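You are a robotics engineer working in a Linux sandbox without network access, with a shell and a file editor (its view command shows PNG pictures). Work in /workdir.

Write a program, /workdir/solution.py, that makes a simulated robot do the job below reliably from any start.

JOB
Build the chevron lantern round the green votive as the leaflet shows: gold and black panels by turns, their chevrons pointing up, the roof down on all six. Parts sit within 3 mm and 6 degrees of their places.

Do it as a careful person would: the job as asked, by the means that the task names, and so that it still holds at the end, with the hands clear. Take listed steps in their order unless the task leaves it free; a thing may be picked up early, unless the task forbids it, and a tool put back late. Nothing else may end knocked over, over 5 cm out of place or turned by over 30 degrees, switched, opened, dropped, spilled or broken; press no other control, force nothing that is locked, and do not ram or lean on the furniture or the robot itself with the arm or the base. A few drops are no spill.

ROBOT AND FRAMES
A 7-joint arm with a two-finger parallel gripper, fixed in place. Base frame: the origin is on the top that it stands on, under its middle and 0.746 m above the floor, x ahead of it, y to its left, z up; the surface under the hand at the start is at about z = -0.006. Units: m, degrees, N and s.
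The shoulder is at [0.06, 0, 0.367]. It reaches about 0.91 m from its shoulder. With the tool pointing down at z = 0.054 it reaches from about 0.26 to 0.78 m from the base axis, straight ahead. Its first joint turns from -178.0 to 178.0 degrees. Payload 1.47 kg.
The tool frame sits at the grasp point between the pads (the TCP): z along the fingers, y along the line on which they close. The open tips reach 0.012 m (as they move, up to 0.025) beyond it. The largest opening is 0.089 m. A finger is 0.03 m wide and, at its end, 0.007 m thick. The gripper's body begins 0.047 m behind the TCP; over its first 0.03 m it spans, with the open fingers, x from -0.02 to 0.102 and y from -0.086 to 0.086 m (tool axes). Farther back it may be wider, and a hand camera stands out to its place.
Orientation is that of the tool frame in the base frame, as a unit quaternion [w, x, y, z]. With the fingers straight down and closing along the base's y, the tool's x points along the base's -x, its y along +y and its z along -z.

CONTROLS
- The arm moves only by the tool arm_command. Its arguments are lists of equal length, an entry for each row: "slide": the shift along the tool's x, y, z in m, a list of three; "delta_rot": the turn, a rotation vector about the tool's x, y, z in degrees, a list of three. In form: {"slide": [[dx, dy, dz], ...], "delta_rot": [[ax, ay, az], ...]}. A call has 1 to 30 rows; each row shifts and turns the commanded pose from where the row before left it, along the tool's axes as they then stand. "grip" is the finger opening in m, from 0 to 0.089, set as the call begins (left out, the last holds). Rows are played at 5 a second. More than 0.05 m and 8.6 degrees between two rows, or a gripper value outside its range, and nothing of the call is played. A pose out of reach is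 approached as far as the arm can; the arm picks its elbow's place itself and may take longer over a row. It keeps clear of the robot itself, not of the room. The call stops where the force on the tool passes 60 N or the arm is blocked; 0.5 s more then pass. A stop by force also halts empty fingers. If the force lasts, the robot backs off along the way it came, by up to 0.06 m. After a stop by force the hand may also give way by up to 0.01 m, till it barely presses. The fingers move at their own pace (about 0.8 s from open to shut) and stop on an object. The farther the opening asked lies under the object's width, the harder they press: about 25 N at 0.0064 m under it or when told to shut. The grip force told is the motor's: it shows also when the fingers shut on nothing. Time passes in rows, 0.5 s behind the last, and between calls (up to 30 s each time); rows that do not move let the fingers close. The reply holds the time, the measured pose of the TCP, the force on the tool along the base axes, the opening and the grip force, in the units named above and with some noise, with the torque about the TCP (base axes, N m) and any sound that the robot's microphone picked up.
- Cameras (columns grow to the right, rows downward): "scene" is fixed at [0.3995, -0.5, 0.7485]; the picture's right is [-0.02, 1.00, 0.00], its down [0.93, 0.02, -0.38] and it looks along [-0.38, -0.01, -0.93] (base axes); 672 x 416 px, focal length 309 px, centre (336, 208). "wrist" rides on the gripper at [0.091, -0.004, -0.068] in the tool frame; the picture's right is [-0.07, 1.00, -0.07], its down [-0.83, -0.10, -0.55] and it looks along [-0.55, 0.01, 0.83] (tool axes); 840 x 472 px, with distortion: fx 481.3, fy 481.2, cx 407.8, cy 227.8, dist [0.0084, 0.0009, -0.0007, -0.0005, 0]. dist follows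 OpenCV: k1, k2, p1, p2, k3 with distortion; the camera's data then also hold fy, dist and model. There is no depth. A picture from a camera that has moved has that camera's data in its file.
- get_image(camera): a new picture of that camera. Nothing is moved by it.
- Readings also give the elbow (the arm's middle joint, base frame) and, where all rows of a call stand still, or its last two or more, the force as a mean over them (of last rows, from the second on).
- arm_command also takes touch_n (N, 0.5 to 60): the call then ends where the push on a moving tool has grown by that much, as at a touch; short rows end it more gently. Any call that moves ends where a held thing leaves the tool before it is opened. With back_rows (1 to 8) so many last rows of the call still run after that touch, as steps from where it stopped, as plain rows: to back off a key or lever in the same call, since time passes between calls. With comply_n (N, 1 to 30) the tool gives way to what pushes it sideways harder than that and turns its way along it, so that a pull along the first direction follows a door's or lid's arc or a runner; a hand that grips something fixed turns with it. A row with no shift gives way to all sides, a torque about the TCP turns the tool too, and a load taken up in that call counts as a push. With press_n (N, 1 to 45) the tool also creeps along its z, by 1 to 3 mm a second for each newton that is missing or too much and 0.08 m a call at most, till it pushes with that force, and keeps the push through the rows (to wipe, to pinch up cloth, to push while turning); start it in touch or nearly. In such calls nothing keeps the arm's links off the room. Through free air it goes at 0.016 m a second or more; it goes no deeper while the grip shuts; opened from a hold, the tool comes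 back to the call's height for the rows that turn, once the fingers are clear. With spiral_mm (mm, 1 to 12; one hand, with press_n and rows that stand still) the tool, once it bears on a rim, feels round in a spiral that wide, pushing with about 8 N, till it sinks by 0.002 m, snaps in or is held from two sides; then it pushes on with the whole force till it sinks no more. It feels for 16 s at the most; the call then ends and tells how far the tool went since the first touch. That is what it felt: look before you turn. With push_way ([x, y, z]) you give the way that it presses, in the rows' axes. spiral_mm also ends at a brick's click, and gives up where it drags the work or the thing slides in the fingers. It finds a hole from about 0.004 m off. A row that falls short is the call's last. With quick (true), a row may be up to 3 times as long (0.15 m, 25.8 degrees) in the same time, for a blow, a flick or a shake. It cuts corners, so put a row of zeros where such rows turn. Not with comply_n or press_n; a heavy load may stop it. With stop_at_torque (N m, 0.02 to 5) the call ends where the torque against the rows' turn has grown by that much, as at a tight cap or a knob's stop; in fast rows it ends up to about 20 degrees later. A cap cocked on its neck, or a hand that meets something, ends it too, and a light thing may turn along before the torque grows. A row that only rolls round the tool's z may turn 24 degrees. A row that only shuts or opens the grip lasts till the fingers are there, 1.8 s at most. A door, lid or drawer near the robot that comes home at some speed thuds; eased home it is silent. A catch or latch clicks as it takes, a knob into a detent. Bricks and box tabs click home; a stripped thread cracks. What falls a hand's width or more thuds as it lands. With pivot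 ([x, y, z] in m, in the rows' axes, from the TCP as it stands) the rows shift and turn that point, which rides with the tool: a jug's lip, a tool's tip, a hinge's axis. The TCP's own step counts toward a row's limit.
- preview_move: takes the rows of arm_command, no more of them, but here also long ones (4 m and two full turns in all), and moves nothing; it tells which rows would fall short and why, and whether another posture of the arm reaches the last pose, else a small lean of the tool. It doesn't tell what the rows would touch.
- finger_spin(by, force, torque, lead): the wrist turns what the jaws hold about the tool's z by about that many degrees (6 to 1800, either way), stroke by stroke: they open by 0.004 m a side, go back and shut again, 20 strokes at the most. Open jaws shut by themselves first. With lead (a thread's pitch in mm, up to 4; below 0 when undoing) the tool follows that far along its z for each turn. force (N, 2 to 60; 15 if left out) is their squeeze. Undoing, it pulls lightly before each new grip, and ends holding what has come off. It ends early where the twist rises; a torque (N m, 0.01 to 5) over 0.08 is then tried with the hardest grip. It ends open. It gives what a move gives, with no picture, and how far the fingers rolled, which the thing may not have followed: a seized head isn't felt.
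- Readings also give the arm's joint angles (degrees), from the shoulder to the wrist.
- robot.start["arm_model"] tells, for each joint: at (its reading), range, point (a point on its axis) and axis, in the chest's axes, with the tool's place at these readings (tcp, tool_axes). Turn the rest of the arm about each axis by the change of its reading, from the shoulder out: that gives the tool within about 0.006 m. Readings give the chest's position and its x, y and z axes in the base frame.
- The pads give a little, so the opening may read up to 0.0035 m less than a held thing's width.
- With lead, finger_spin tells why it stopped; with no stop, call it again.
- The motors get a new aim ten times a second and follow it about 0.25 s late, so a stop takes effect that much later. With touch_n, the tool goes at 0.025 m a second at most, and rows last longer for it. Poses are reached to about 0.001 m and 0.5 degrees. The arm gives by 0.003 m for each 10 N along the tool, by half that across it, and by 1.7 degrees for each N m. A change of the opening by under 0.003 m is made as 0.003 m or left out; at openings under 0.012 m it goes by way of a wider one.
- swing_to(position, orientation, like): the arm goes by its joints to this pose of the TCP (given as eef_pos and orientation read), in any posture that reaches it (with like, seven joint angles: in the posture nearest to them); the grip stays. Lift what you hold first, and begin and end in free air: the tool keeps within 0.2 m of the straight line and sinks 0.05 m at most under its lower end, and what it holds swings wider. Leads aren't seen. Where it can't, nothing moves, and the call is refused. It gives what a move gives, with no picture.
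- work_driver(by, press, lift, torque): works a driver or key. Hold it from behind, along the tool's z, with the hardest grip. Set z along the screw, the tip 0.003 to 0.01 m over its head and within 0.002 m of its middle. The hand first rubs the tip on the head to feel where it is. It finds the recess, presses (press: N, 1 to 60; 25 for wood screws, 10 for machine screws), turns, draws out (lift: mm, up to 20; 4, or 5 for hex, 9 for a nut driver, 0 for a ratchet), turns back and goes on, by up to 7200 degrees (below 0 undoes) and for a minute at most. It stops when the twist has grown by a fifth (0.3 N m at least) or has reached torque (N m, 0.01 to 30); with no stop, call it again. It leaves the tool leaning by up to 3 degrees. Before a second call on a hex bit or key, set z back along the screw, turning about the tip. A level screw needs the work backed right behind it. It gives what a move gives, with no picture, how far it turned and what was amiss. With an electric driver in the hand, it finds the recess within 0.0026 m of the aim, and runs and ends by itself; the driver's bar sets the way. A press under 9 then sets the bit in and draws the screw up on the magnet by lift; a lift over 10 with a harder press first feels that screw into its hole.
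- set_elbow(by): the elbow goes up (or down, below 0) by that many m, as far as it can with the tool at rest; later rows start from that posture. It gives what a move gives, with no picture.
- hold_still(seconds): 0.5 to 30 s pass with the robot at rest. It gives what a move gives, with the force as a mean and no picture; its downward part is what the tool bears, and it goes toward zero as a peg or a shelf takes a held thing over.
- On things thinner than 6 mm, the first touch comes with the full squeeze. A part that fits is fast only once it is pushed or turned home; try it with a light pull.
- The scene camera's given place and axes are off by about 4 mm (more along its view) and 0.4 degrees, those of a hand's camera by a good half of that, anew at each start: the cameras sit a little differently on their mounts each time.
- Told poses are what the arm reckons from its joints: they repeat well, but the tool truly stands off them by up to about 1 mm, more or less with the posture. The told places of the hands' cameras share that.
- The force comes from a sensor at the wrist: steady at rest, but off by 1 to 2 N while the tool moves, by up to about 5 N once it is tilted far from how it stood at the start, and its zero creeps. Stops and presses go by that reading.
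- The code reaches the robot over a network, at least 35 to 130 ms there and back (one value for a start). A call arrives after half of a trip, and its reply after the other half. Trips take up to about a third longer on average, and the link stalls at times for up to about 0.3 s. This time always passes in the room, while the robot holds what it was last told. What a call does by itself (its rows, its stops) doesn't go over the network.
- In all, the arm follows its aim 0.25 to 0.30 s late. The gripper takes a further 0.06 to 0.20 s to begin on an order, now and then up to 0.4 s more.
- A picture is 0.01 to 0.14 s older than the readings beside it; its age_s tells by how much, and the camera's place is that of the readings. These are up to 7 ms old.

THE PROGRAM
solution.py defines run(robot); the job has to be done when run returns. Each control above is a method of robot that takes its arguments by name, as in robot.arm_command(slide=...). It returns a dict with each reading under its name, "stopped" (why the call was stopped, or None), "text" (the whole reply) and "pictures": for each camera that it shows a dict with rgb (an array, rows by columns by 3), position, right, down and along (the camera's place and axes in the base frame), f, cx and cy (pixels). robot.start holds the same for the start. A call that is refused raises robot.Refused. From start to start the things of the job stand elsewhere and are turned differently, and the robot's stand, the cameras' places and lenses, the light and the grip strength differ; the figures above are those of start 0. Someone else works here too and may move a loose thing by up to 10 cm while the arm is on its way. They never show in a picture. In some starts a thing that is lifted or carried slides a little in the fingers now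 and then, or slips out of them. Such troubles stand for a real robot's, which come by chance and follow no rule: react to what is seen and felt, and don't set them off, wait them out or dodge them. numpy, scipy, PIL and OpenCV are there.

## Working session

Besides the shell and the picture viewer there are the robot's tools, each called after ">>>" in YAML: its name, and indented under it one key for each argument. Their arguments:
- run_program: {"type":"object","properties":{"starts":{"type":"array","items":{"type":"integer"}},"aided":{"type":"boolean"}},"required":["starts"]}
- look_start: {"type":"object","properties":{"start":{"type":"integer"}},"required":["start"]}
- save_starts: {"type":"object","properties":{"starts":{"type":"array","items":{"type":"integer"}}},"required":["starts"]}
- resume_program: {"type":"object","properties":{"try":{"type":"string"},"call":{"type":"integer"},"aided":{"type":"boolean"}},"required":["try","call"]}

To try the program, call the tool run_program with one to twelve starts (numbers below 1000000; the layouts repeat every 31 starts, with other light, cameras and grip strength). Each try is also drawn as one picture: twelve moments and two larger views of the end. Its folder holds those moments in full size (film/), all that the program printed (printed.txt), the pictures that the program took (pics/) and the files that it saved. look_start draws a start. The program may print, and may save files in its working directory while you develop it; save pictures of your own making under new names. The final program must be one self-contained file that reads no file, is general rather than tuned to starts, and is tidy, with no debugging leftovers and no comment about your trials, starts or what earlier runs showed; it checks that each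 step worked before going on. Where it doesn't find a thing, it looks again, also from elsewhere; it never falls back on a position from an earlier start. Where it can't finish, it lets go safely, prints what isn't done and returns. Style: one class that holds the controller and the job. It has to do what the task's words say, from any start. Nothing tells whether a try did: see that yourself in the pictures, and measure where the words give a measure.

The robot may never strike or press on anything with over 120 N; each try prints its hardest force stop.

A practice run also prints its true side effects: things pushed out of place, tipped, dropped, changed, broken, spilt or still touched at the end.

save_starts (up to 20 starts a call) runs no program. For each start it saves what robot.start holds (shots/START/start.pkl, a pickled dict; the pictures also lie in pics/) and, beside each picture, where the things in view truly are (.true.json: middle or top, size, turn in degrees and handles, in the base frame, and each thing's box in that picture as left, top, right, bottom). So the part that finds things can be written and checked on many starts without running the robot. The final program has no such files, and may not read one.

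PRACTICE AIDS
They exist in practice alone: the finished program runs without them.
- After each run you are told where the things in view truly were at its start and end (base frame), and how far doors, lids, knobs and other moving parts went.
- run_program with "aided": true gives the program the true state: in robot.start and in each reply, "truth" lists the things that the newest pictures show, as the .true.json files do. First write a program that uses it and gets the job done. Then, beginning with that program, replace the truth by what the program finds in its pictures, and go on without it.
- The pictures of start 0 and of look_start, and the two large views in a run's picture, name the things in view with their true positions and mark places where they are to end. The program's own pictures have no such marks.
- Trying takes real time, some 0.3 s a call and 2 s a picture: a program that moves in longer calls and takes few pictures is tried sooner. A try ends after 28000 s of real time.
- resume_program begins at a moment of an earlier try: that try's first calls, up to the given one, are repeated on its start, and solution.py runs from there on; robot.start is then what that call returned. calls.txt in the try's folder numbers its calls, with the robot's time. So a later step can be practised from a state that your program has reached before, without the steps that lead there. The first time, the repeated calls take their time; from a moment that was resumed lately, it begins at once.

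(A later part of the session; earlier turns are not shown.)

View /workdir/tmp/p.png

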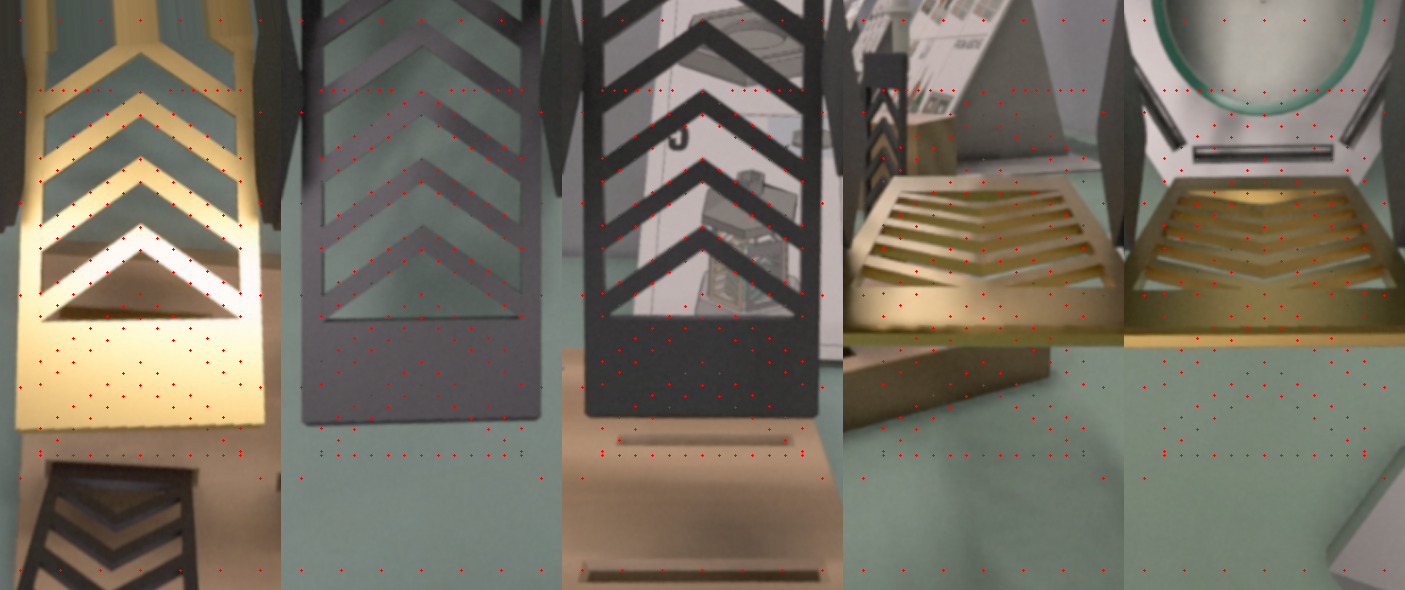

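```bash
cd /workdir && wc -l src/* dev/*.py && cat src/a_geo.py src/b_model.py
```

```text
   107 src/a_geo.py
   125 src/b_model.py
   169 src/c_vis.py
   109 src/d_find.py
    83 src/e_seek.py
   813 src/f_ctl.py
    10 dev/bare.py
    50 dev/base.py
    11 dev/cal.py
     6 dev/calls.py
     7 dev/common.py
    34 dev/dbg.py
    56 dev/dims.py
    17 dev/draw.py
     7 dev/drops.py
    21 dev/e1.py
    32 dev/e2.py
    21 dev/e3.py
    24 dev/e4.py
    25 dev/e5.py
    20 dev/e6.py
    27 dev/ev.py
   439 dev/f_ctl_v1.py
    22 dev/face.py
    16 dev/green.py
    16 dev/held.py
    29 dev/inhand.py
    34 dev/kin.py
     8 dev/pic.py
    16 dev/seek.py
    16 dev/t1.py
    13 dev/t2.py
    14 dev/t3.py
     9 dev/t4.py
    14 dev/t5.py
    25 dev/t6.py
    13 dev/vis0.py
    15 dev/x_drop.py
    13 dev/x_face.py
  2486 total
"""Builds the chevron lantern: votive, three gold panels, three black panels, roof.

Parts are proposed by colour and then located by fitting wire models to the edges in the
hand camera's pictures. Poses are 4 x 4 matrices in the base frame; lengths are in m.
"""
from contextlib import suppress
from functools import lru_cache
from itertools import product
from types import SimpleNamespace

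import cv2
import numpy as np
from scipy.optimize import least_squares
from scipy.spatial import ConvexHull
from scipy.spatial.transform import Rotation

# Dimensions of the kit at size 1; its actual size is measured.
BASE_FOOT, BASE_TOP, BASE_H = 0.062, 0.058, 0.021
SLOT_AT, SLOT_LENGTH, SLOT_MOUTH, SLOT_FLOOR = 0.047, 0.0491, 0.0062, 0.006
SEAT_R, SEAT_FLOOR = 0.0306, 0.009
PANEL_W, PANEL_T, PANEL_H = 0.048, 0.0028, 0.110
WINDOW_W, WINDOW_SILL, WINDOW_HEAD = 0.040, 0.023, 0.096
CHEVRON_APEX, CHEVRON_PITCH, CHEVRON_BAR, CHEVRON_SLOPE = 0.0393, 0.0135, 0.0046, 0.66
HOLDER_W, HOLDER_H, HOLDER_FLOOR = 0.1498, 0.0216, 0.006
HOLDER_SLOTS = list(product((-0.04, 0.04), (-0.055, 0.0, 0.055)))
VOTIVE_R, VOTIVE_BORE, VOTIVE_H = 0.0278, 0.0251, 0.0634
ROOF_RIM, ROOF_EAVE, ROOF_NECK, ROOF_H = 0.060, 0.014, 0.040, 0.062
CHIMNEY, FLUE, GROOVE_DEPTH = 0.018, 0.013, 0.011

UP = np.array([0.0, 0.0, 1.0])
FREELY = [0.003, 0.003, 0.003, 4, 4, 4, 0]  # the spread of a fit in all six directions


# ---------------------------------------------------------------- geometry

def unit(v):
    return v / (np.linalg.norm(v, axis=-1, keepdims=True) + 1e-12)


def wrap(angle, period=360.0):
    return (angle + period / 2) % period - period / 2


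def heading(v):
    return np.degrees(np.arctan2(v[1], v[0]))


def shift(x=0.0, y=0.0, z=0.0):
    pose = np.eye(4)
    pose[:3, 3] = x, y, z
    return pose


def turn(x=0.0, y=0.0, z=0.0):
    """Pose of a rotation vector in degrees."""
    pose = np.eye(4)
    pose[:3, :3] = cv2.Rodrigues(np.radians([x, y, z]))[0]
    return pose


def nudge(step):
    return shift(*step[:3]) @ turn(*step[3:6])


def about(point, rotation):
    return shift(*point) @ rotation @ shift(*-np.asarray(point))


def difference(a, b):
    """The step (shift, rotation vector) in a's axes that leads from pose a to pose b."""
    d = np.linalg.inv(a) @ b
    return np.r_[d[:3, 3], Rotation.from_matrix(d[:3, :3]).as_rotvec(degrees=True)]


def apply(pose, points):
    return np.asarray(points) @ pose[:3, :3].T + pose[:3, 3]


def tilt_of(pose):
    return np.degrees(np.arccos(np.clip(pose[2, 2], -1, 1)))


def ring(radius, z, n=24):
    a = np.arange(n) * 2 * np.pi / n
    return np.c_[radius * np.cos(a), radius * np.sin(a), np.full(n, z)]


def hexagon(apothem, z):
    return ring(apothem / np.cos(np.pi / 6), z, 6)


def rectangle(length, width, z):
    return np.array([[-1, -1, 0], [1, -1, 0], [1, 1, 0], [-1, 1, 0]]) * [length / 2, width / 2, 0] + z * UP


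def loop(points):
    return list(zip(points, np.roll(points, -1, axis=0)))


def prism(lower, upper):
    return loop(lower) + loop(upper) + list(zip(lower, upper))


def slot_pose(i):
    return turn(z=60.0 * i) @ shift(y=SLOT_AT)


# ---------------------------------------------------------------- wire models

def wire_model(edge_groups, solids, period=360.0, enough=0.5, probes=(), contour=lambda eye: []):
    """The shape of a thing.

    edge_groups: (weight, edges); solids: convex point sets; period: the turn after which it looks
    the same; enough: the support that confirms it; probes: (colour, points); contour: the edges
    that depend on the eye's place.
    """
    edges = np.array([edge for _, group in edge_groups for edge in group])
    return SimpleNamespace(
        edges=edges, weights=np.array([weight for weight, group in edge_groups for _ in group]),
        dots=np.vstack([np.linspace(a, b, int(np.linalg.norm(b - a) / 0.005) + 2) for a, b in edges]),
        corners=np.vstack(solids), solids=[np.unique(ConvexHull(s).equations.round(7), axis=0) for s in solids],
        period=period, enough=enough, probes=probes, contour=contour)


def base_model():
    foot, top = hexagon(BASE_FOOT, 0), hexagon(BASE_TOP, BASE_H)
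    slots = [loop(apply(slot_pose(i), rectangle(SLOT_LENGTH, SLOT_MOUTH, BASE_H))) for i in range(6)]
    return wire_model(
        [(1.0, loop(top)), (1.0, [e for s in slots for e in s[1::2]]),
         (0.3, [e for s in slots for e in s[::2]]), (0.3, loop(ring(SEAT_R, BASE_H)))],
        [np.r_[foot, top]], 60.0, 0.7,
        [("metal", np.r_[ring(0.015, BASE_H, 6), ring(0.038, BASE_H, 14)]), ("table", ring(0.092, 0.005))])


def roof_model():
    rim, eave = hexagon(ROOF_RIM, 0), hexagon(ROOF_RIM, ROOF_EAVE)
    neck, top = hexagon(CHIMNEY, ROOF_NECK), hexagon(CHIMNEY, ROOF_H)
    return wire_model(
        [(1.0, loop(eave) + loop(top) + loop(hexagon(FLUE, ROOF_H))),
         (0.7, loop(neck) + list(zip(eave, neck))), (0.2, loop(rim) + list(zip(neck, top)))],
        [np.r_[rim, eave, neck], np.r_[neck, top]], 60.0, 0.66,
        [("metal", np.r_[ring(0.025, 0.038, 8), ring(0.045, 0.024, 14)]), ("table", ring(0.092, 0.01))])


def votive_model():
    def flanks(eye):
        half = np.degrees(np.arccos(min(1.0, VOTIVE_R / np.hypot(*eye[:2]))))
        return [apply(turn(z=heading(eye) + a), [[VOTIVE_R, 0, 0], [VOTIVE_R, 0, VOTIVE_H]]) for a in (half, -half)]

    foot, top = ring(VOTIVE_R, 0, 36), ring(VOTIVE_R, VOTIVE_H, 36)
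    return wire_model(
        [(1.0, loop(top)), (0.5, loop(ring(VOTIVE_BORE, VOTIVE_H, 36))), (0.5, loop(foot))],
        [np.r_[foot, top]], 0.0, 0.5,
        [("wax", ring(0.01, VOTIVE_H - 0.002, 6)), ("glass", np.r_[ring(0.022, 0.008, 10), ring(0.026, 0.03, 10)]),
         ("table", ring(0.07, 0.03))], flanks)


def holder_model():
    foot, top = rectangle(HOLDER_W, HOLDER_W, 0), rectangle(HOLDER_W, HOLDER_W, HOLDER_H)
    return wire_model(
        [(1.0, loop(top)), (0.3, loop(foot) + list(zip(foot, top)))], [np.r_[foot, top]], 90.0, 0.6,
        [("wood", np.r_[ring(0.025, HOLDER_H, 8), ring(0.05, HOLDER_H, 16), ring(0.066, HOLDER_H)]),
         ("table", ring(0.125, 0.005))])


def fretwork():
    """The edges of a panel's window and chevrons in its middle plane, and the sides on which they are open."""
    half = WINDOW_W / 2
    lines = [(0, WINDOW_SILL, 0, 1), (0.3 * half, WINDOW_HEAD, 0, -1)]
    lines += [(0, CHEVRON_APEX + i * CHEVRON_PITCH + side * CHEVRON_BAR / 2, CHEVRON_SLOPE, side)
              for i, side in product(range(5), (-1, 1))]
    lines = [(*line, mirror) for line, mirror in product(lines, (1, -1))]
    return (np.array([[(m * x, 0, z), (m * half, 0, z - slope * half)] for x, z, slope, _, m in lines]),
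            np.array([(m * slope * side, 0, side) for _, _, slope, side, m in lines]))


def panel_model(fretted):
    def cut_outs(eye):
        edges, sides = fretwork()
        far = np.sign(((eye - edges[:, 0]) * sides).sum(axis=1) * eye[1])
        return edges - far[:, None, None] * [0, PANEL_T / 2, 0] if fretted else []

    foot, top = rectangle(PANEL_W, PANEL_T, 0), rectangle(PANEL_W, PANEL_T, PANEL_H)
    return wire_model([(1.0, prism(foot, top))], [np.r_[foot, top]], 180.0, 0.4, contour=cut_outs)


@lru_cache
def finger_model(gap, margin=0.0):
    tip = rectangle(0.030 + 2 * margin, 0.008 + 2 * margin, tip_reach(gap) + margin) + [0, gap / 2 + 0.004, 0]
    root = rectangle(0.038 + 2 * margin, 0.041 + 2 * margin, -0.047) + [0, gap / 2 + 0.0205, 0]
    fingers = [np.r_[tip, root] * [1, side, 1] for side in (1, -1)]
    return wire_model([(1.0, prism(f[:4], f[4:])) for f in fingers], fingers)


def hand_model():
    """The gripper's knuckles, its camera and the wrist, as boxes (x from, x to, width, z from, z to)."""
    boxes = [(-0.025, 0.025, 0.172, -0.047, -0.13), (0, 0.102, 0.1, -0.047, -0.12),
             (0, 0.125, 0.1, -0.077, -0.12), (-0.048, 0.048, 0.096, -0.077, -0.28)]
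    boxes = [np.vstack([rectangle(b - a, width, z) + [(a + b) / 2, 0, 0] for z in zs]) for a, b, width, *zs in boxes]
    return wire_model([(1.0, prism(box[:4], box[4:])) for box in boxes], boxes)


def tip_reach(gap):
    """How far the finger tips stand beyond the TCP; they swing on links."""
    return np.sqrt(0.055 ** 2 - (gap / 2 - 0.0093) ** 2) - 0.0302


def body(model, pose, size=1.0, name=None):
    return SimpleNamespace(model=model, pose=pose, size=size, name=name, support=0.0, seen=0.0)


def corners(thing):
    return apply(thing.pose, thing.model.corners * thing.size)


def middle(thing):
    return corners(thing).mean(axis=0)


def clearance(a, b):
    """About the distance between two bodies; below zero where they overlap."""
    def outside(one, other):
        dots = apply(np.linalg.inv(one.pose) @ other.pose, other.model.dots * other.size)
        return min((planes[:, :3] @ dots.T + planes[:, 3:] * one.size).max(axis=0).min() for planes in one.model.solids)

    return min(outside(a, b), outside(b, a))


BASE, ROOF, VOTIVE, HOLDER = base_model(), roof_model(), votive_model(), holder_model()
PANEL, FRETTED, HAND = panel_model(False), panel_model(True), hand_model()
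```

```bash
cd /workdir && sed -n 1,480p src/f_ctl.py
```

```text
# ---------------------------------------------------------------- controller and job

MODELS = {"base": BASE, "votive": VOTIVE, "holder": HOLDER, "roof": ROOF}
BASE_SLOTS = {"gold": (0, 2, 4), "black": (1, 3, 5)}
LOAD_SPREAD = {"votive": [0.0003, 0.0003, 0.003, 0.3, 0.3, 0, 0], "roof": [0.002, 0.002, 0.003, 2, 2, 3, 0]}
ROW_GRAIN = np.array([1e-4] * 3 + [0.1] * 3)  # resolution of a row of arm_command
FELL_SHORT = "out of reach, approached as far as the arm can"
EASY_JOINTS = np.array([[-170, -90, -40, 37, -120, -85, -170], [170, 110, 40, 176, 120, 170, 170]])
LOOKOUT_Z = 0.34  # above the leaflets
CLEAR_H = 0.165  # above the tallest part of the kit, with room for a load that slides
MOST_SETBACKS = 12
KIT_RANGE = 0.27  # from the base; lookouts stay this near, away from the walls
BASE_REACH = 0.64  # from the shoulder; up to here the arm serves all of the base's slots


def hand_pose(position, facing, lean=0.0):
    """Fingers down with the camera looking toward facing; lean tips the fingers the other way."""
    return shift(*position) @ turn(z=facing) @ turn(y=180.0 + lean)


class LanternBuilder:
    def __init__(self, robot):
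        self.robot = robot
        start = robot.start
        model, chest = start["arm_model"], shift(*start["chest position"])
        chest[:3, :3] = np.transpose(start["chest axes"])
        self.joint_points = apply(chest, model["point"])
        self.joint_axes = unit(model["axis"] @ chest[:3, :3].T)
        self.joint_zero = np.array(model["at"])
        self.tool_zero = chest @ shift(*model["tcp"])
        self.tool_zero[:3, :3] = Rotation.from_matrix(chest[:3, :3] @ np.transpose(model["tool_axes"])).as_matrix()
        self.shoulder = self.joint_points[0] * [1, 1, 0]
        self.read(start)
        self.tool[:3, :3] = self.tool_zero[:3, :3]
        self.aim, self.adrift = self.tool.copy(), False  # the commanded pose; whether it is only estimated
        self.camera_on_tool = np.linalg.inv(self.tool) @ make_view(start["pictures"]["wrist"]).told
        self.mount = np.eye(4)
        self.table_z, self.size = -0.005, None
        self.parts = {}  # name: body
        self.slotted = {}  # (part, slot): panel in that part's axes, named by its colour
        self.strays = []  # panels in no slot
        self.load = None  # the held body, in the tool's axes
        self.seated = False  # whether the votive stands in the base
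        self.ground = None  # map of the table where nothing unknown stands
        self.setbacks = 0

    # -- reach

    def forward(self, joints):
        """Tool pose, joint points and joint axes at the given joint angles."""
        pose, points, axes = np.eye(4), [], []
        for point, axis, angle in zip(self.joint_points, self.joint_axes, joints - self.joint_zero):
            points.append(apply(pose, point))
            axes.append(pose[:3, :3] @ axis)
            pose = pose @ about(point, turn(*axis * angle))
        return pose @ self.tool_zero, np.array(points), np.array(axes)

    def bearing(self, pose):
        return heading(pose[:3, 3] - self.shoulder)

    def radius(self, pose):
        return np.linalg.norm((pose[:3, 3] - self.shoulder)[:2])

    def polar(self, radius, bearing, z):
        return apply(turn(z=bearing), [radius, 0, z]) + self.shoulder

    def twist(self, pose):
        """The hand's turn from the middle of the wrist's range, where the camera faces the robot."""
        return wrap(heading(pose[:3, 1]) + 90 - self.bearing(pose))

    def posture(self, pose):
        """The elbow-up joint angles for a tool pose, or None where it is out of easy reach."""
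        joints = np.array([self.bearing(pose), 15, 0, 105, 0, 55, -self.twist(pose)])
        ease = np.array([1, 1, 0.2, 1, 0.4, 1, 1])
        for _ in range(40):
            now, points, axes = self.forward(joints)
            miss = (difference(now, pose).reshape(2, 3) @ now[:3, :3].T * [[1], [np.radians(0.3)]]).ravel()
            if np.linalg.norm(miss) < 5e-4:
                return joints
            slope = np.r_[np.cross(axes, now[:3, 3] - points).T, 0.3 * axes.T] * ease
            step = ease * np.degrees(slope.T @ np.linalg.solve(slope @ slope.T + 1e-5 * np.eye(6), miss))
            joints = np.clip(joints + step * min(1.0, 20 / np.abs(step).max()), *EASY_JOINTS)
        return None

    def reaches(self, *poses):
        return all(self.posture(pose) is not None for pose in poses)

    def has_room(self, pose, gap, obstacles, target=()):
        """Whether hand and fingers keep clear of the table and the obstacles, and the hand of its target."""
        hand, fingers = body(HAND, pose), body(finger_model(round(gap, 4)), pose @ shift(z=-0.004))
        return all(corners(limb)[:, 2].min() > self.table_z + margin and all(clearance(limb, t) > margin for t in things)
                   for limb, margin, things in ((fingers, 0.001, obstacles), (hand, 0.005, [*obstacles, *target])))

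    def over_known_ground(self, thing):
        """Whether the low parts of a body are where nothing unknown stands on the table."""
        points = apply(thing.pose, thing.model.dots * thing.size)
        cells = np.clip(np.round(points[points[:, 2] < 0.2, :2] * 100).astype(int) + 120, 0, 240)
        return np.sum(~self.ground[cells[:, 0], cells[:, 1]]) <= 0.01 * len(points)

    def keel(self, pose):
        """The point under the fingers or their load that is as low as any part of them or the hand."""
        points = apply(pose, np.r_[rectangle(0.03, 0.03, 0.025), corners(self.load) if self.load else [[0, 0, 0.025]]])
        return np.r_[points[:, :2].mean(axis=0), min(points[:, 2].min(), apply(pose, HAND.corners)[:, 2].min())]

    def eased(self, pose):
        """The pose, tipped away from or toward the robot as little as brings it into reach."""
        axis = apply(turn(z=self.bearing(pose)), [0, np.sign(0.45 - self.radius(pose)), 0])
        tipped = (about(self.keel(pose), turn(*axis * angle)) @ pose for angle in range(0, 40, 3))
        return next((p for p in tipped if self.reaches(p)), pose)

    # -- motion

    def read(self, reply):
        """Takes in a reply's readings; tells why the call ended early, if it did."""
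        self.tool = shift(*reply["eef_pos"])
        self.tool[:3, :3] = Rotation.from_quat(np.roll(reply["orientation"], -1)).as_matrix()
        self.joints, self.gap = np.array(reply["joint angles"]), reply["finger_gap"]
        self.reply, self.force = reply, np.array(reply["force"])  #DBG
        if 'sound' in reply: log('! sound t%.0f' % reply['time'], reply.get('sound'))  #DBG
        return reply["stopped"] or reply.get(FELL_SHORT)

    def swing(self, pose, joints):
        """Goes to a pose by the joints, which also makes the commanded pose exactly known."""
        quaternion = np.roll(Rotation.from_matrix(pose[:3, :3]).as_quat(), 1)
        try:
            reply = self.robot.swing_to(position=pose[:3, 3].tolist(), orientation=quaternion.tolist(), like=joints.tolist())
        except self.robot.Refused:
            return False
        self.adrift = bool(self.read(reply))
        self.aim = self.tool if self.adrift else pose
        return not self.adrift

    def play(self, poses, speed, spin, rest, **options):
        """Moves in straight lines through the poses; tells why it stopped short, if it did."""
        path, stopped = [self.aim], None
        for pose in poses:
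            begin, step = path[-1], difference(path[-1], pose)
            count = int(max(np.linalg.norm(step[:3]) / speed, np.linalg.norm(step[3:]) / spin) * 5) + 1
            path += [begin @ nudge(step * (i + 1) / count) for i in range(count)]
        path = path[1:] + [path[-1]] * rest
        while path and not stopped:
            rows, passed = [], []
            for pose in path[:30]:
                row = np.round(difference(self.aim, pose) / ROW_GRAIN) * ROW_GRAIN
                rows.append(row.round(4).tolist())
                passed += [self.aim @ nudge(row * t) for t in np.linspace(0, 1, 21)]
                self.aim = passed[-1]
            del path[:30]
            stopped = self.read(self.robot.arm_command(
                slide=[r[:3] for r in rows], delta_rot=[r[3:] for r in rows], **options))
            if stopped:
                self.aim = min(passed, key=lambda p: np.linalg.norm((p - self.tool) * [0.05, 0.05, 0.05, 1]))
                self.adrift = True
        if self.load and self.gap < 0.6 * self.load.gap:
            log('! lost', self.reply['time'], self.tool[:3, 3], stopped)  #DBG
            self.lose(self.held())
            raise RuntimeError("a part slipped out of the fingers")
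        return stopped

    def move(self, *poses, speed=0.2, spin=40.0, rest=2, **options):
        stopped = self.play(poses, speed, spin, rest, **options)
        if stopped:
            raise RuntimeError(f"the arm stopped: {stopped}")

    def feel(self, *poses, speed=0.006, force=3.0):
        """Moves slowly till something is touched; tells whether it was."""
        return bool(self.play(poses, speed, 5.0, 1, touch_n=force))

    def rise(self, height):
        self.move(self.eased(shift(z=height) @ self.aim), speed=0.08)
        if self.adrift:
            self.swing(self.aim, self.joints)

    def travel(self, pose, **options):
        """Up, round the shoulder and down to a pose; straight there if it is close by."""
        step = difference(self.aim, pose)
        if np.linalg.norm((pose - self.aim)[:2, 3]) < 0.008 and np.linalg.norm(step[3:]) < 8:
            return self.move(pose, **options)
        ends = [self.eased(shift(z=max(0.0, self.table_z + CLEAR_H - self.keel(p)[2])) @ p) for p in (self.aim, pose)]
        begin, end = (np.array([self.radius(p), self.bearing(p), p[2, 3], self.bearing(p) + self.twist(p)]) for p in ends)
        roll = end[3] - begin[3]
        tip = difference(ends[0], turn(z=-roll) @ ends[1])[3:]
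        way = []
        for t in np.linspace(0, 1, int(max(abs(roll) / 40, abs(end[1] - begin[1]) / 20)) + 2):
            between = turn(z=roll * t) @ ends[0] @ turn(*tip * t)
            between[:3, 3] = self.polar(*(begin + (end - begin) * t)[:3])
            way.append(self.eased(between))
        self.move(*way, pose, **options)

    def clasp(self, thing, width):
        """Shuts the fingers on a body, and checks that they hold something of its width."""
        self.move(grip=0.0)
        log('clasp gap %.4f want %.4f' % (self.gap, width), self.force, mm(difference(self.aim, self.tool)), self.joints)  #DBG
        if not 0.9 * width - 0.001 < self.gap < 1.2 * width + 0.001:
            raise RuntimeError("the fingers missed a part")
        self.load = body(thing.model, np.linalg.inv(self.tool) @ thing.pose, self.size, thing.name)
        self.load.gap, self.load.source = self.gap, self.aim

    def release(self):
        self.load = None
        self.move(grip=min(self.gap + 0.012, 0.089))
        self.rise(0.07)

    def held(self):
        return body(self.load.model, self.tool @ self.load.pose, self.size, self.load.name)

    def carrying(self, pose):
        """The hand's pose that puts the load at a pose."""
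        return pose @ np.linalg.inv(self.load.pose)

    def lose(self, thing):
        """Notes where a part was last, to look for it from there."""
        self.load = None
        if thing.name in MODELS:
            self.parts[thing.name] = thing
        else:
            self.strays.append(thing)

    def set_down(self, pose):
        """Lowers the load till it rests, with the hand at about the given pose, and lets go."""
        self.travel(shift(z=0.04) @ pose)
        self.feel(shift(z=-0.01) @ pose, speed=0.012)
        self.lose(self.held())
        self.release()

    # -- seeing

    def look(self):
        """A picture from the hand camera, whose pose also tells the tool's to more digits."""
        view = make_view(self.robot.get_image(camera="wrist")["pictures"]["wrist"], self.mount)
        self.tool = view.told @ np.linalg.inv(self.camera_on_tool)
        view.hiding = [body(finger_model(self.gap, 0.002), self.tool)]
        log('  look t%.0f' % self.reply['time'], 'aim err', mm(difference(self.aim, self.tool)), self.joints)  #DBG
        if self.load:
            if self.load.model is not PANEL:
                self.see_load(view)
            view.hiding.append(self.held())
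        return view

    def look_round(self, place, twists=(-120, 0, 120)):
        """Slanting pictures of a place from several sides."""
        views = []
        for twist in sorted(twists, reverse=bool(self.twist(self.aim) > 0)):
            facing = self.bearing(shift(*place)) + 180 + twist
            spot = shift(*place + apply(turn(z=facing), [-0.07, 0, 0]))
            position = self.polar(np.clip(self.radius(spot), 0.3, 0.66), self.bearing(spot), 0.29)
            self.travel(self.eased(hand_pose(position, facing)), grip=0.089)
            views.append(self.look())
        return views

    def see_load(self, view):
        """Measures how a part that shows its face sits in the fingers, where it may have slid or turned."""
        pose, grip = self.held().pose, self.load.pose
        if self.load.model is FRETTED:
            turned = [self.tool @ about(tip_reach(self.gap) * UP, turn(y=a)) @ grip for a in range(-48, 49, 6)]
        else:
            turned = [pose @ turn(z=wrap(a, 60)) for a in np.arange(0, self.load.model.period or 1, 6)]
        guesses = [shift(z=-drop) @ guess for drop in np.arange(0, 0.016, 0.005) for guess in turned]
        spread = LOAD_SPREAD.get(self.load.name, FREELY)
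        thing = best_fit([view], self.load, guesses, spread, reaches=(14, 9, 6, 4))
        thing = fit([view], thing, spread)
        log('  load', show(thing), mm(difference(pose, thing.pose)))  #DBG
        if thing.support > 0.5 and thing.seen > 0.15:
            self.load.pose = np.linalg.inv(self.tool) @ thing.pose

    def scenery(self, *without):
        """Every known body but the named parts and the panels named as (part, slot)."""
        things = dict(self.parts)
        for key, panel in self.slotted.items():
            things[key] = body(PANEL, self.parts[key[0]].pose @ panel.pose, self.size)
        return [thing for key, thing in things.items() if key not in without] + [s for s in self.strays if s.support]

    def lookout(self, pose):
        """The hand's pose for a look at a place from high above and a little aside."""
        radius = np.clip(self.radius(pose) - 0.045, 0.33, 0.62)
        lean = np.clip(26 + np.degrees(np.arctan2(self.radius(pose) - radius - 0.045, 0.43)), 0, 42)
        bearing = self.bearing(pose) + np.degrees(np.copysign(0.08, self.bearing(self.aim) - self.bearing(pose)) / radius)
        position = self.polar(radius, bearing, LOOKOUT_Z)
        if "base" in self.parts:
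            astray = (position - self.parts["base"].pose[:3, 3]) * [1, 1, 0]
            position -= unit(astray) * max(0.0, np.linalg.norm(astray) - KIT_RANGE)
        return hand_pose(position, bearing + 180, lean)

    def candidates(self, view, name):
        """What looks like the named part in a picture, apart from the other known parts."""
        found = detect(view, MODELS[name], self.table_z, self.size, count=4)
        log('  cand', name, [(t.pose[:2, 3].round(3).tolist(), round(float(t.score), 2), round(float(t.support), 2)) for t in found])  #DBG
        taken = [part.pose[:2, 3] for key, part in self.parts.items() if key != name]
        return [t for t in found if t.score > 0.2 and (
            t.support > 0.8 or all(np.linalg.norm(t.pose[:2, 3] - p) > 0.05 for p in taken))]

    def overviews(self, name):
        """Pictures in which to search for a part: where it was, from the scene camera, and all round."""
        if name in self.parts:
            self.travel(self.lookout(self.parts[name].pose))
            yield self.look()
        else:
            yield make_view(self.robot.start["pictures"]["scene"])
        perch = self.lookout(self.parts["base"].pose) if "base" in self.parts else self.aim
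        self.travel(perch)
        yield self.look()
        yield make_view(self.robot.get_image(camera="scene")["pictures"]["scene"])
        place = self.polar(min(self.radius(perch), 0.52), self.bearing(perch), LOOKOUT_Z)
        for twist in (140, 70, 0, -70, -140):
            self.travel(hand_pose(place, self.bearing(perch) + 180 + twist))
            yield self.look()

    def leads(self, name):
        """Places where a part may be: likely ones as they are seen, doubtful ones last."""
        doubtful = []
        for view in self.overviews(name):
            found = self.candidates(view, name)
            yield from (t for t in found if t.score > 0.4)
            doubtful += found
        yield from sorted(doubtful, key=lambda t: -t.score)[:6]

    def search(self, name):
        """Finds a part on the table, confirming it with a look from above."""
        tried = []
        for lead in self.leads(name):
            if sum(np.linalg.norm(lead.pose[:3, 3] - p) < 0.04 for p in tried) > 1:
                continue
            tried.append(lead.pose[:3, 3])
            self.travel(self.lookout(lead.pose))
            view = self.look()
            for thing in self.candidates(view, name):
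                agreed = lead.score > 0.4 and np.linalg.norm((thing.pose - lead.pose)[:3, 3]) < 0.015
                if (thing.score > 0.4 or agreed) and thing.support > MODELS[name].enough:
                    log('found', name, show(thing))  #DBG
                    self.note(name, thing)
                    return view
        raise RuntimeError(f"the {name} was not found")

    def note(self, name, thing):
        self.parts[name], thing.name = thing, name
        if name == "base" and self.seated:
            self.note("votive", body(VOTIVE, thing.pose @ shift(z=SEAT_FLOOR * self.size), self.size))

    def refit(self, views, name):
        """Refines the pose of a part; False where the pictures show that it is not in its known place."""
        known = body(MODELS[name], self.parts[name].pose, self.size)
        spread, others = np.array([0.004, 0.004, 0.0005, 0, 0, 3 if known.model.period else 0, 0]), self.scenery(name)
        near, far = fit(views, known, spread / 12, others), fit(views, known, spread, others, (14, 10, 6, 4, 2.5, 2))
        thing = near if near.support > far.support - 0.03 else far
        log('  refit', name, show(thing), 'moved', mm(difference(known.pose, thing.pose)))  #DBG
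        if near.seen > 0.08 and thing.support > known.model.enough:
            self.note(name, thing)
        return near.seen <= 0.08 or thing.support > known.model.enough

    def hover(self, name, plan, **options):
        """Goes to the pose that plan() gives for a part, and sees that the part is still there."""
        for _ in range(4):
            self.travel(plan(), **options)
            view = self.look()
            if self.refit([view], name):
                return view
            log('! not there', name)  #DBG
            self.search(name)
        raise RuntimeError(f"the {name} cannot be located")

    def seat(self, key):
        """The pose of an upright panel in a slot, given as (part, slot)."""
        name, slot = key
        if name == "holder":
            return self.parts[name].pose @ shift(*np.multiply([*HOLDER_SLOTS[slot], HOLDER_FLOOR], self.size))
        return self.parts[name].pose @ turn(z=60.0 * slot) @ shift(0, SLOT_AT * self.size, SLOT_FLOOR * self.size)

    def see_panel(self, views, key):
        """The best fit of a panel in a slot, where it may lean either way."""
        upright = body(PANEL, self.seat(key), self.size)
        leaning = [upright.pose @ about(0.007 * UP, turn(x=lean)) for lean in np.linspace(-5.2, 5.2, 17)]
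        panel = best_fit(views, upright, leaning, [0.001, 0.0003, 0.0004, 0.5, 0.1, 0.4, 0], self.scenery(key), (5, 3, 2))
        log('   panel', *key, 'sup %.2f seen %.2f' % (panel.support, panel.seen), mm(difference(upright.pose, panel.pose)))  #DBG
        return panel

    def note_panel(self, key, pose, colour):
        self.slotted[key] = body(PANEL, np.linalg.inv(self.parts[key[0]].pose) @ pose, self.size, colour)

    # -- preparation

    def unfold(self):
        """Lifts the hand and brings the arm into its elbow-up posture."""
        bearing = self.bearing(self.aim)
        for radius in (0.42, 0.5, 0.36):
            pose = hand_pose(self.polar(radius, bearing, LOOKOUT_Z + 0.05), bearing + 180)
            self.play([shift(*(pose - self.aim)[:3, 3] * part) @ self.aim for part in (UP, 1)], 0.2, 40, 0)
            if self.swing(pose, self.posture(pose)):
                return
        self.travel(pose)

    def calibrate(self):
        """Measures the kit's size, the table's height and the camera's mount from views of the base."""
        self.search("base")
        base, views = self.parts["base"], []
        bearing, radius = self.bearing(base.pose), min(self.radius(base.pose), 0.66)
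        for height, twist, lean in ((0.26, 0, 15), (0.18, -100, 0), (0.18, 100, 0), (0.175, 0, 0)):
            self.travel(self.eased(hand_pose(self.polar(radius, bearing, self.table_z + height), bearing + 180 + twist, lean)))
            views.append(self.look())
        sizes, spread = base.size * np.array([0.96, 1, 1.04]), [0.005, 0.005, 0.005, 0, 0, 3, 0.04]
        base, mount = reconcile(views, [fit([v], align(v, BASE, base.pose[:3, 3], sizes), spread) for v in views])
        for view in views:
            view.pose = view.pose @ mount
        log('reconciled', show(base), mm(difference(np.eye(4), mount)))  #DBG
        base = fit(views, base, spread, (), (7, 5, 4, 2.5, 2, 2), [0.003] * 3 + [0.3] * 3)
        log('calib', show(base), mm(difference(np.eye(4), mount @ base.mount)))  #DBG
        if base.support < 0.8:
            raise RuntimeError("the base cannot be measured")
        self.mount, self.size, self.table_z = mount @ base.mount, base.size, base.pose[2, 3]
        self.note("base", base)

    def survey_holder(self):
        """Sees which way the holder's slots run and which panel stands in which."""
        views = [self.search("holder")]
        holder, keys = self.parts["holder"], [("holder", i) for i in range(6)]
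        for twists in ((), (-120, 0, 120)):
            views += self.look_round(middle(holder), twists)
            layouts = []
            for holder.pose in (holder.pose, holder.pose @ turn(z=90)):
                layouts.append((holder.pose, [self.see_panel(views, key) for key in keys]))
            holder.pose, panels = max(layouts, key=lambda layout: sum(p.support for p in layout[1]))
            yellow = np.mean([[yellowness(v, p, [q for q in panels if q is not p]) for p in panels] for v in views], axis=0)
            log('yellow', np.round(yellow, 2))  #DBG
            if np.diff(np.sort(yellow))[2] > 0.2 and min(p.support for p in panels) > PANEL.enough:
                for key, panel, gold in zip(keys, panels, yellow > np.median(yellow)):
                    self.note_panel(key, panel.pose, "gold" if gold else "black")
                return
        raise RuntimeError("three gold and three black panels are not seen in the holder")

    # -- votive

    def take(self, name, grasp, width, opening):
        """Picks up the votive or the roof, seeing to the last that it is where it was."""
        self.hover(name, lambda: shift(z=0.045) @ grasp(), grip=opening)
        if self.feel(grasp(), speed=0.025) or not self.refit([self.look()], name):
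            raise RuntimeError(f"the {name} is not between the fingers")
        self.clasp(self.parts[name], width)
        del self.parts[name]
        self.rise(0.02)

    def votive_grasp(self):
        votive = self.parts["votive"]
        for twist, lean in product((0, 35, -35, 70, -70), (0, 8, -8, 16, -16, 24, 32)):
            waist = votive.pose[:3, 3] + (VOTIVE_H * self.size - 0.024) * UP
            hand = hand_pose(waist, self.bearing(votive.pose) + 180 + twist, lean) @ shift(z=-0.008)
            if self.has_room(hand, 0.08, self.scenery("votive"), [votive]) and self.reaches(hand, shift(z=0.045) @ hand):
                return hand
        raise RuntimeError("the votive is out of reach")

    def draw_base_near(self):
        """Slides a base at the edge of the arm's reach a little closer, by the votive in its seat."""
        base = self.parts["base"]
        for distance in np.arange(min(self.radius(base.pose) - BASE_REACH, 0.035), 0.005, -0.005):
            pull = apply(turn(z=self.bearing(base.pose)), [-distance, 0, 0])
            if clearance(body(BASE, shift(*pull) @ base.pose, self.size), self.parts["holder"]) > 0.01:
                lifted = shift(z=0.002) @ self.aim
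                self.move(lifted, shift(*pull + 0.002 * unit(pull)) @ lifted, shift(*pull) @ lifted,
                          shift(*pull) @ self.aim, speed=0.015)
                base.pose = shift(*pull) @ base.pose
                log('pulled', distance, self.force)  #DBG
                return

    def place_votive(self):
        if not self.seated:
            self.search("votive")
            self.take("votive", self.votive_grasp, 2 * VOTIVE_R * self.size, 0.08)
            self.seat_votive()
        view = self.hover("base", lambda: self.lookout(self.parts["base"].pose))
        votive = fit([view], self.parts["votive"], [0.002, 0.002, 0.001, 0, 0, 0, 0])
        log('seated votive', show(votive), mm(difference(self.parts["votive"].pose, votive.pose)))  #DBG
        if votive.support < 0.4:
            self.seated = False
            raise RuntimeError("the votive is not seen in its seat")

    def seat_votive(self):
        yaw = heading(self.held().pose[:3, 0]) - self.bearing(self.aim)

        def hand(height):
            base = self.parts["base"].pose
            floor = base[:3, 3] + SEAT_FLOOR * self.size * UP
            return self.carrying(shift(*floor + height * UP) @ turn(z=self.bearing(base) + yaw))
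```

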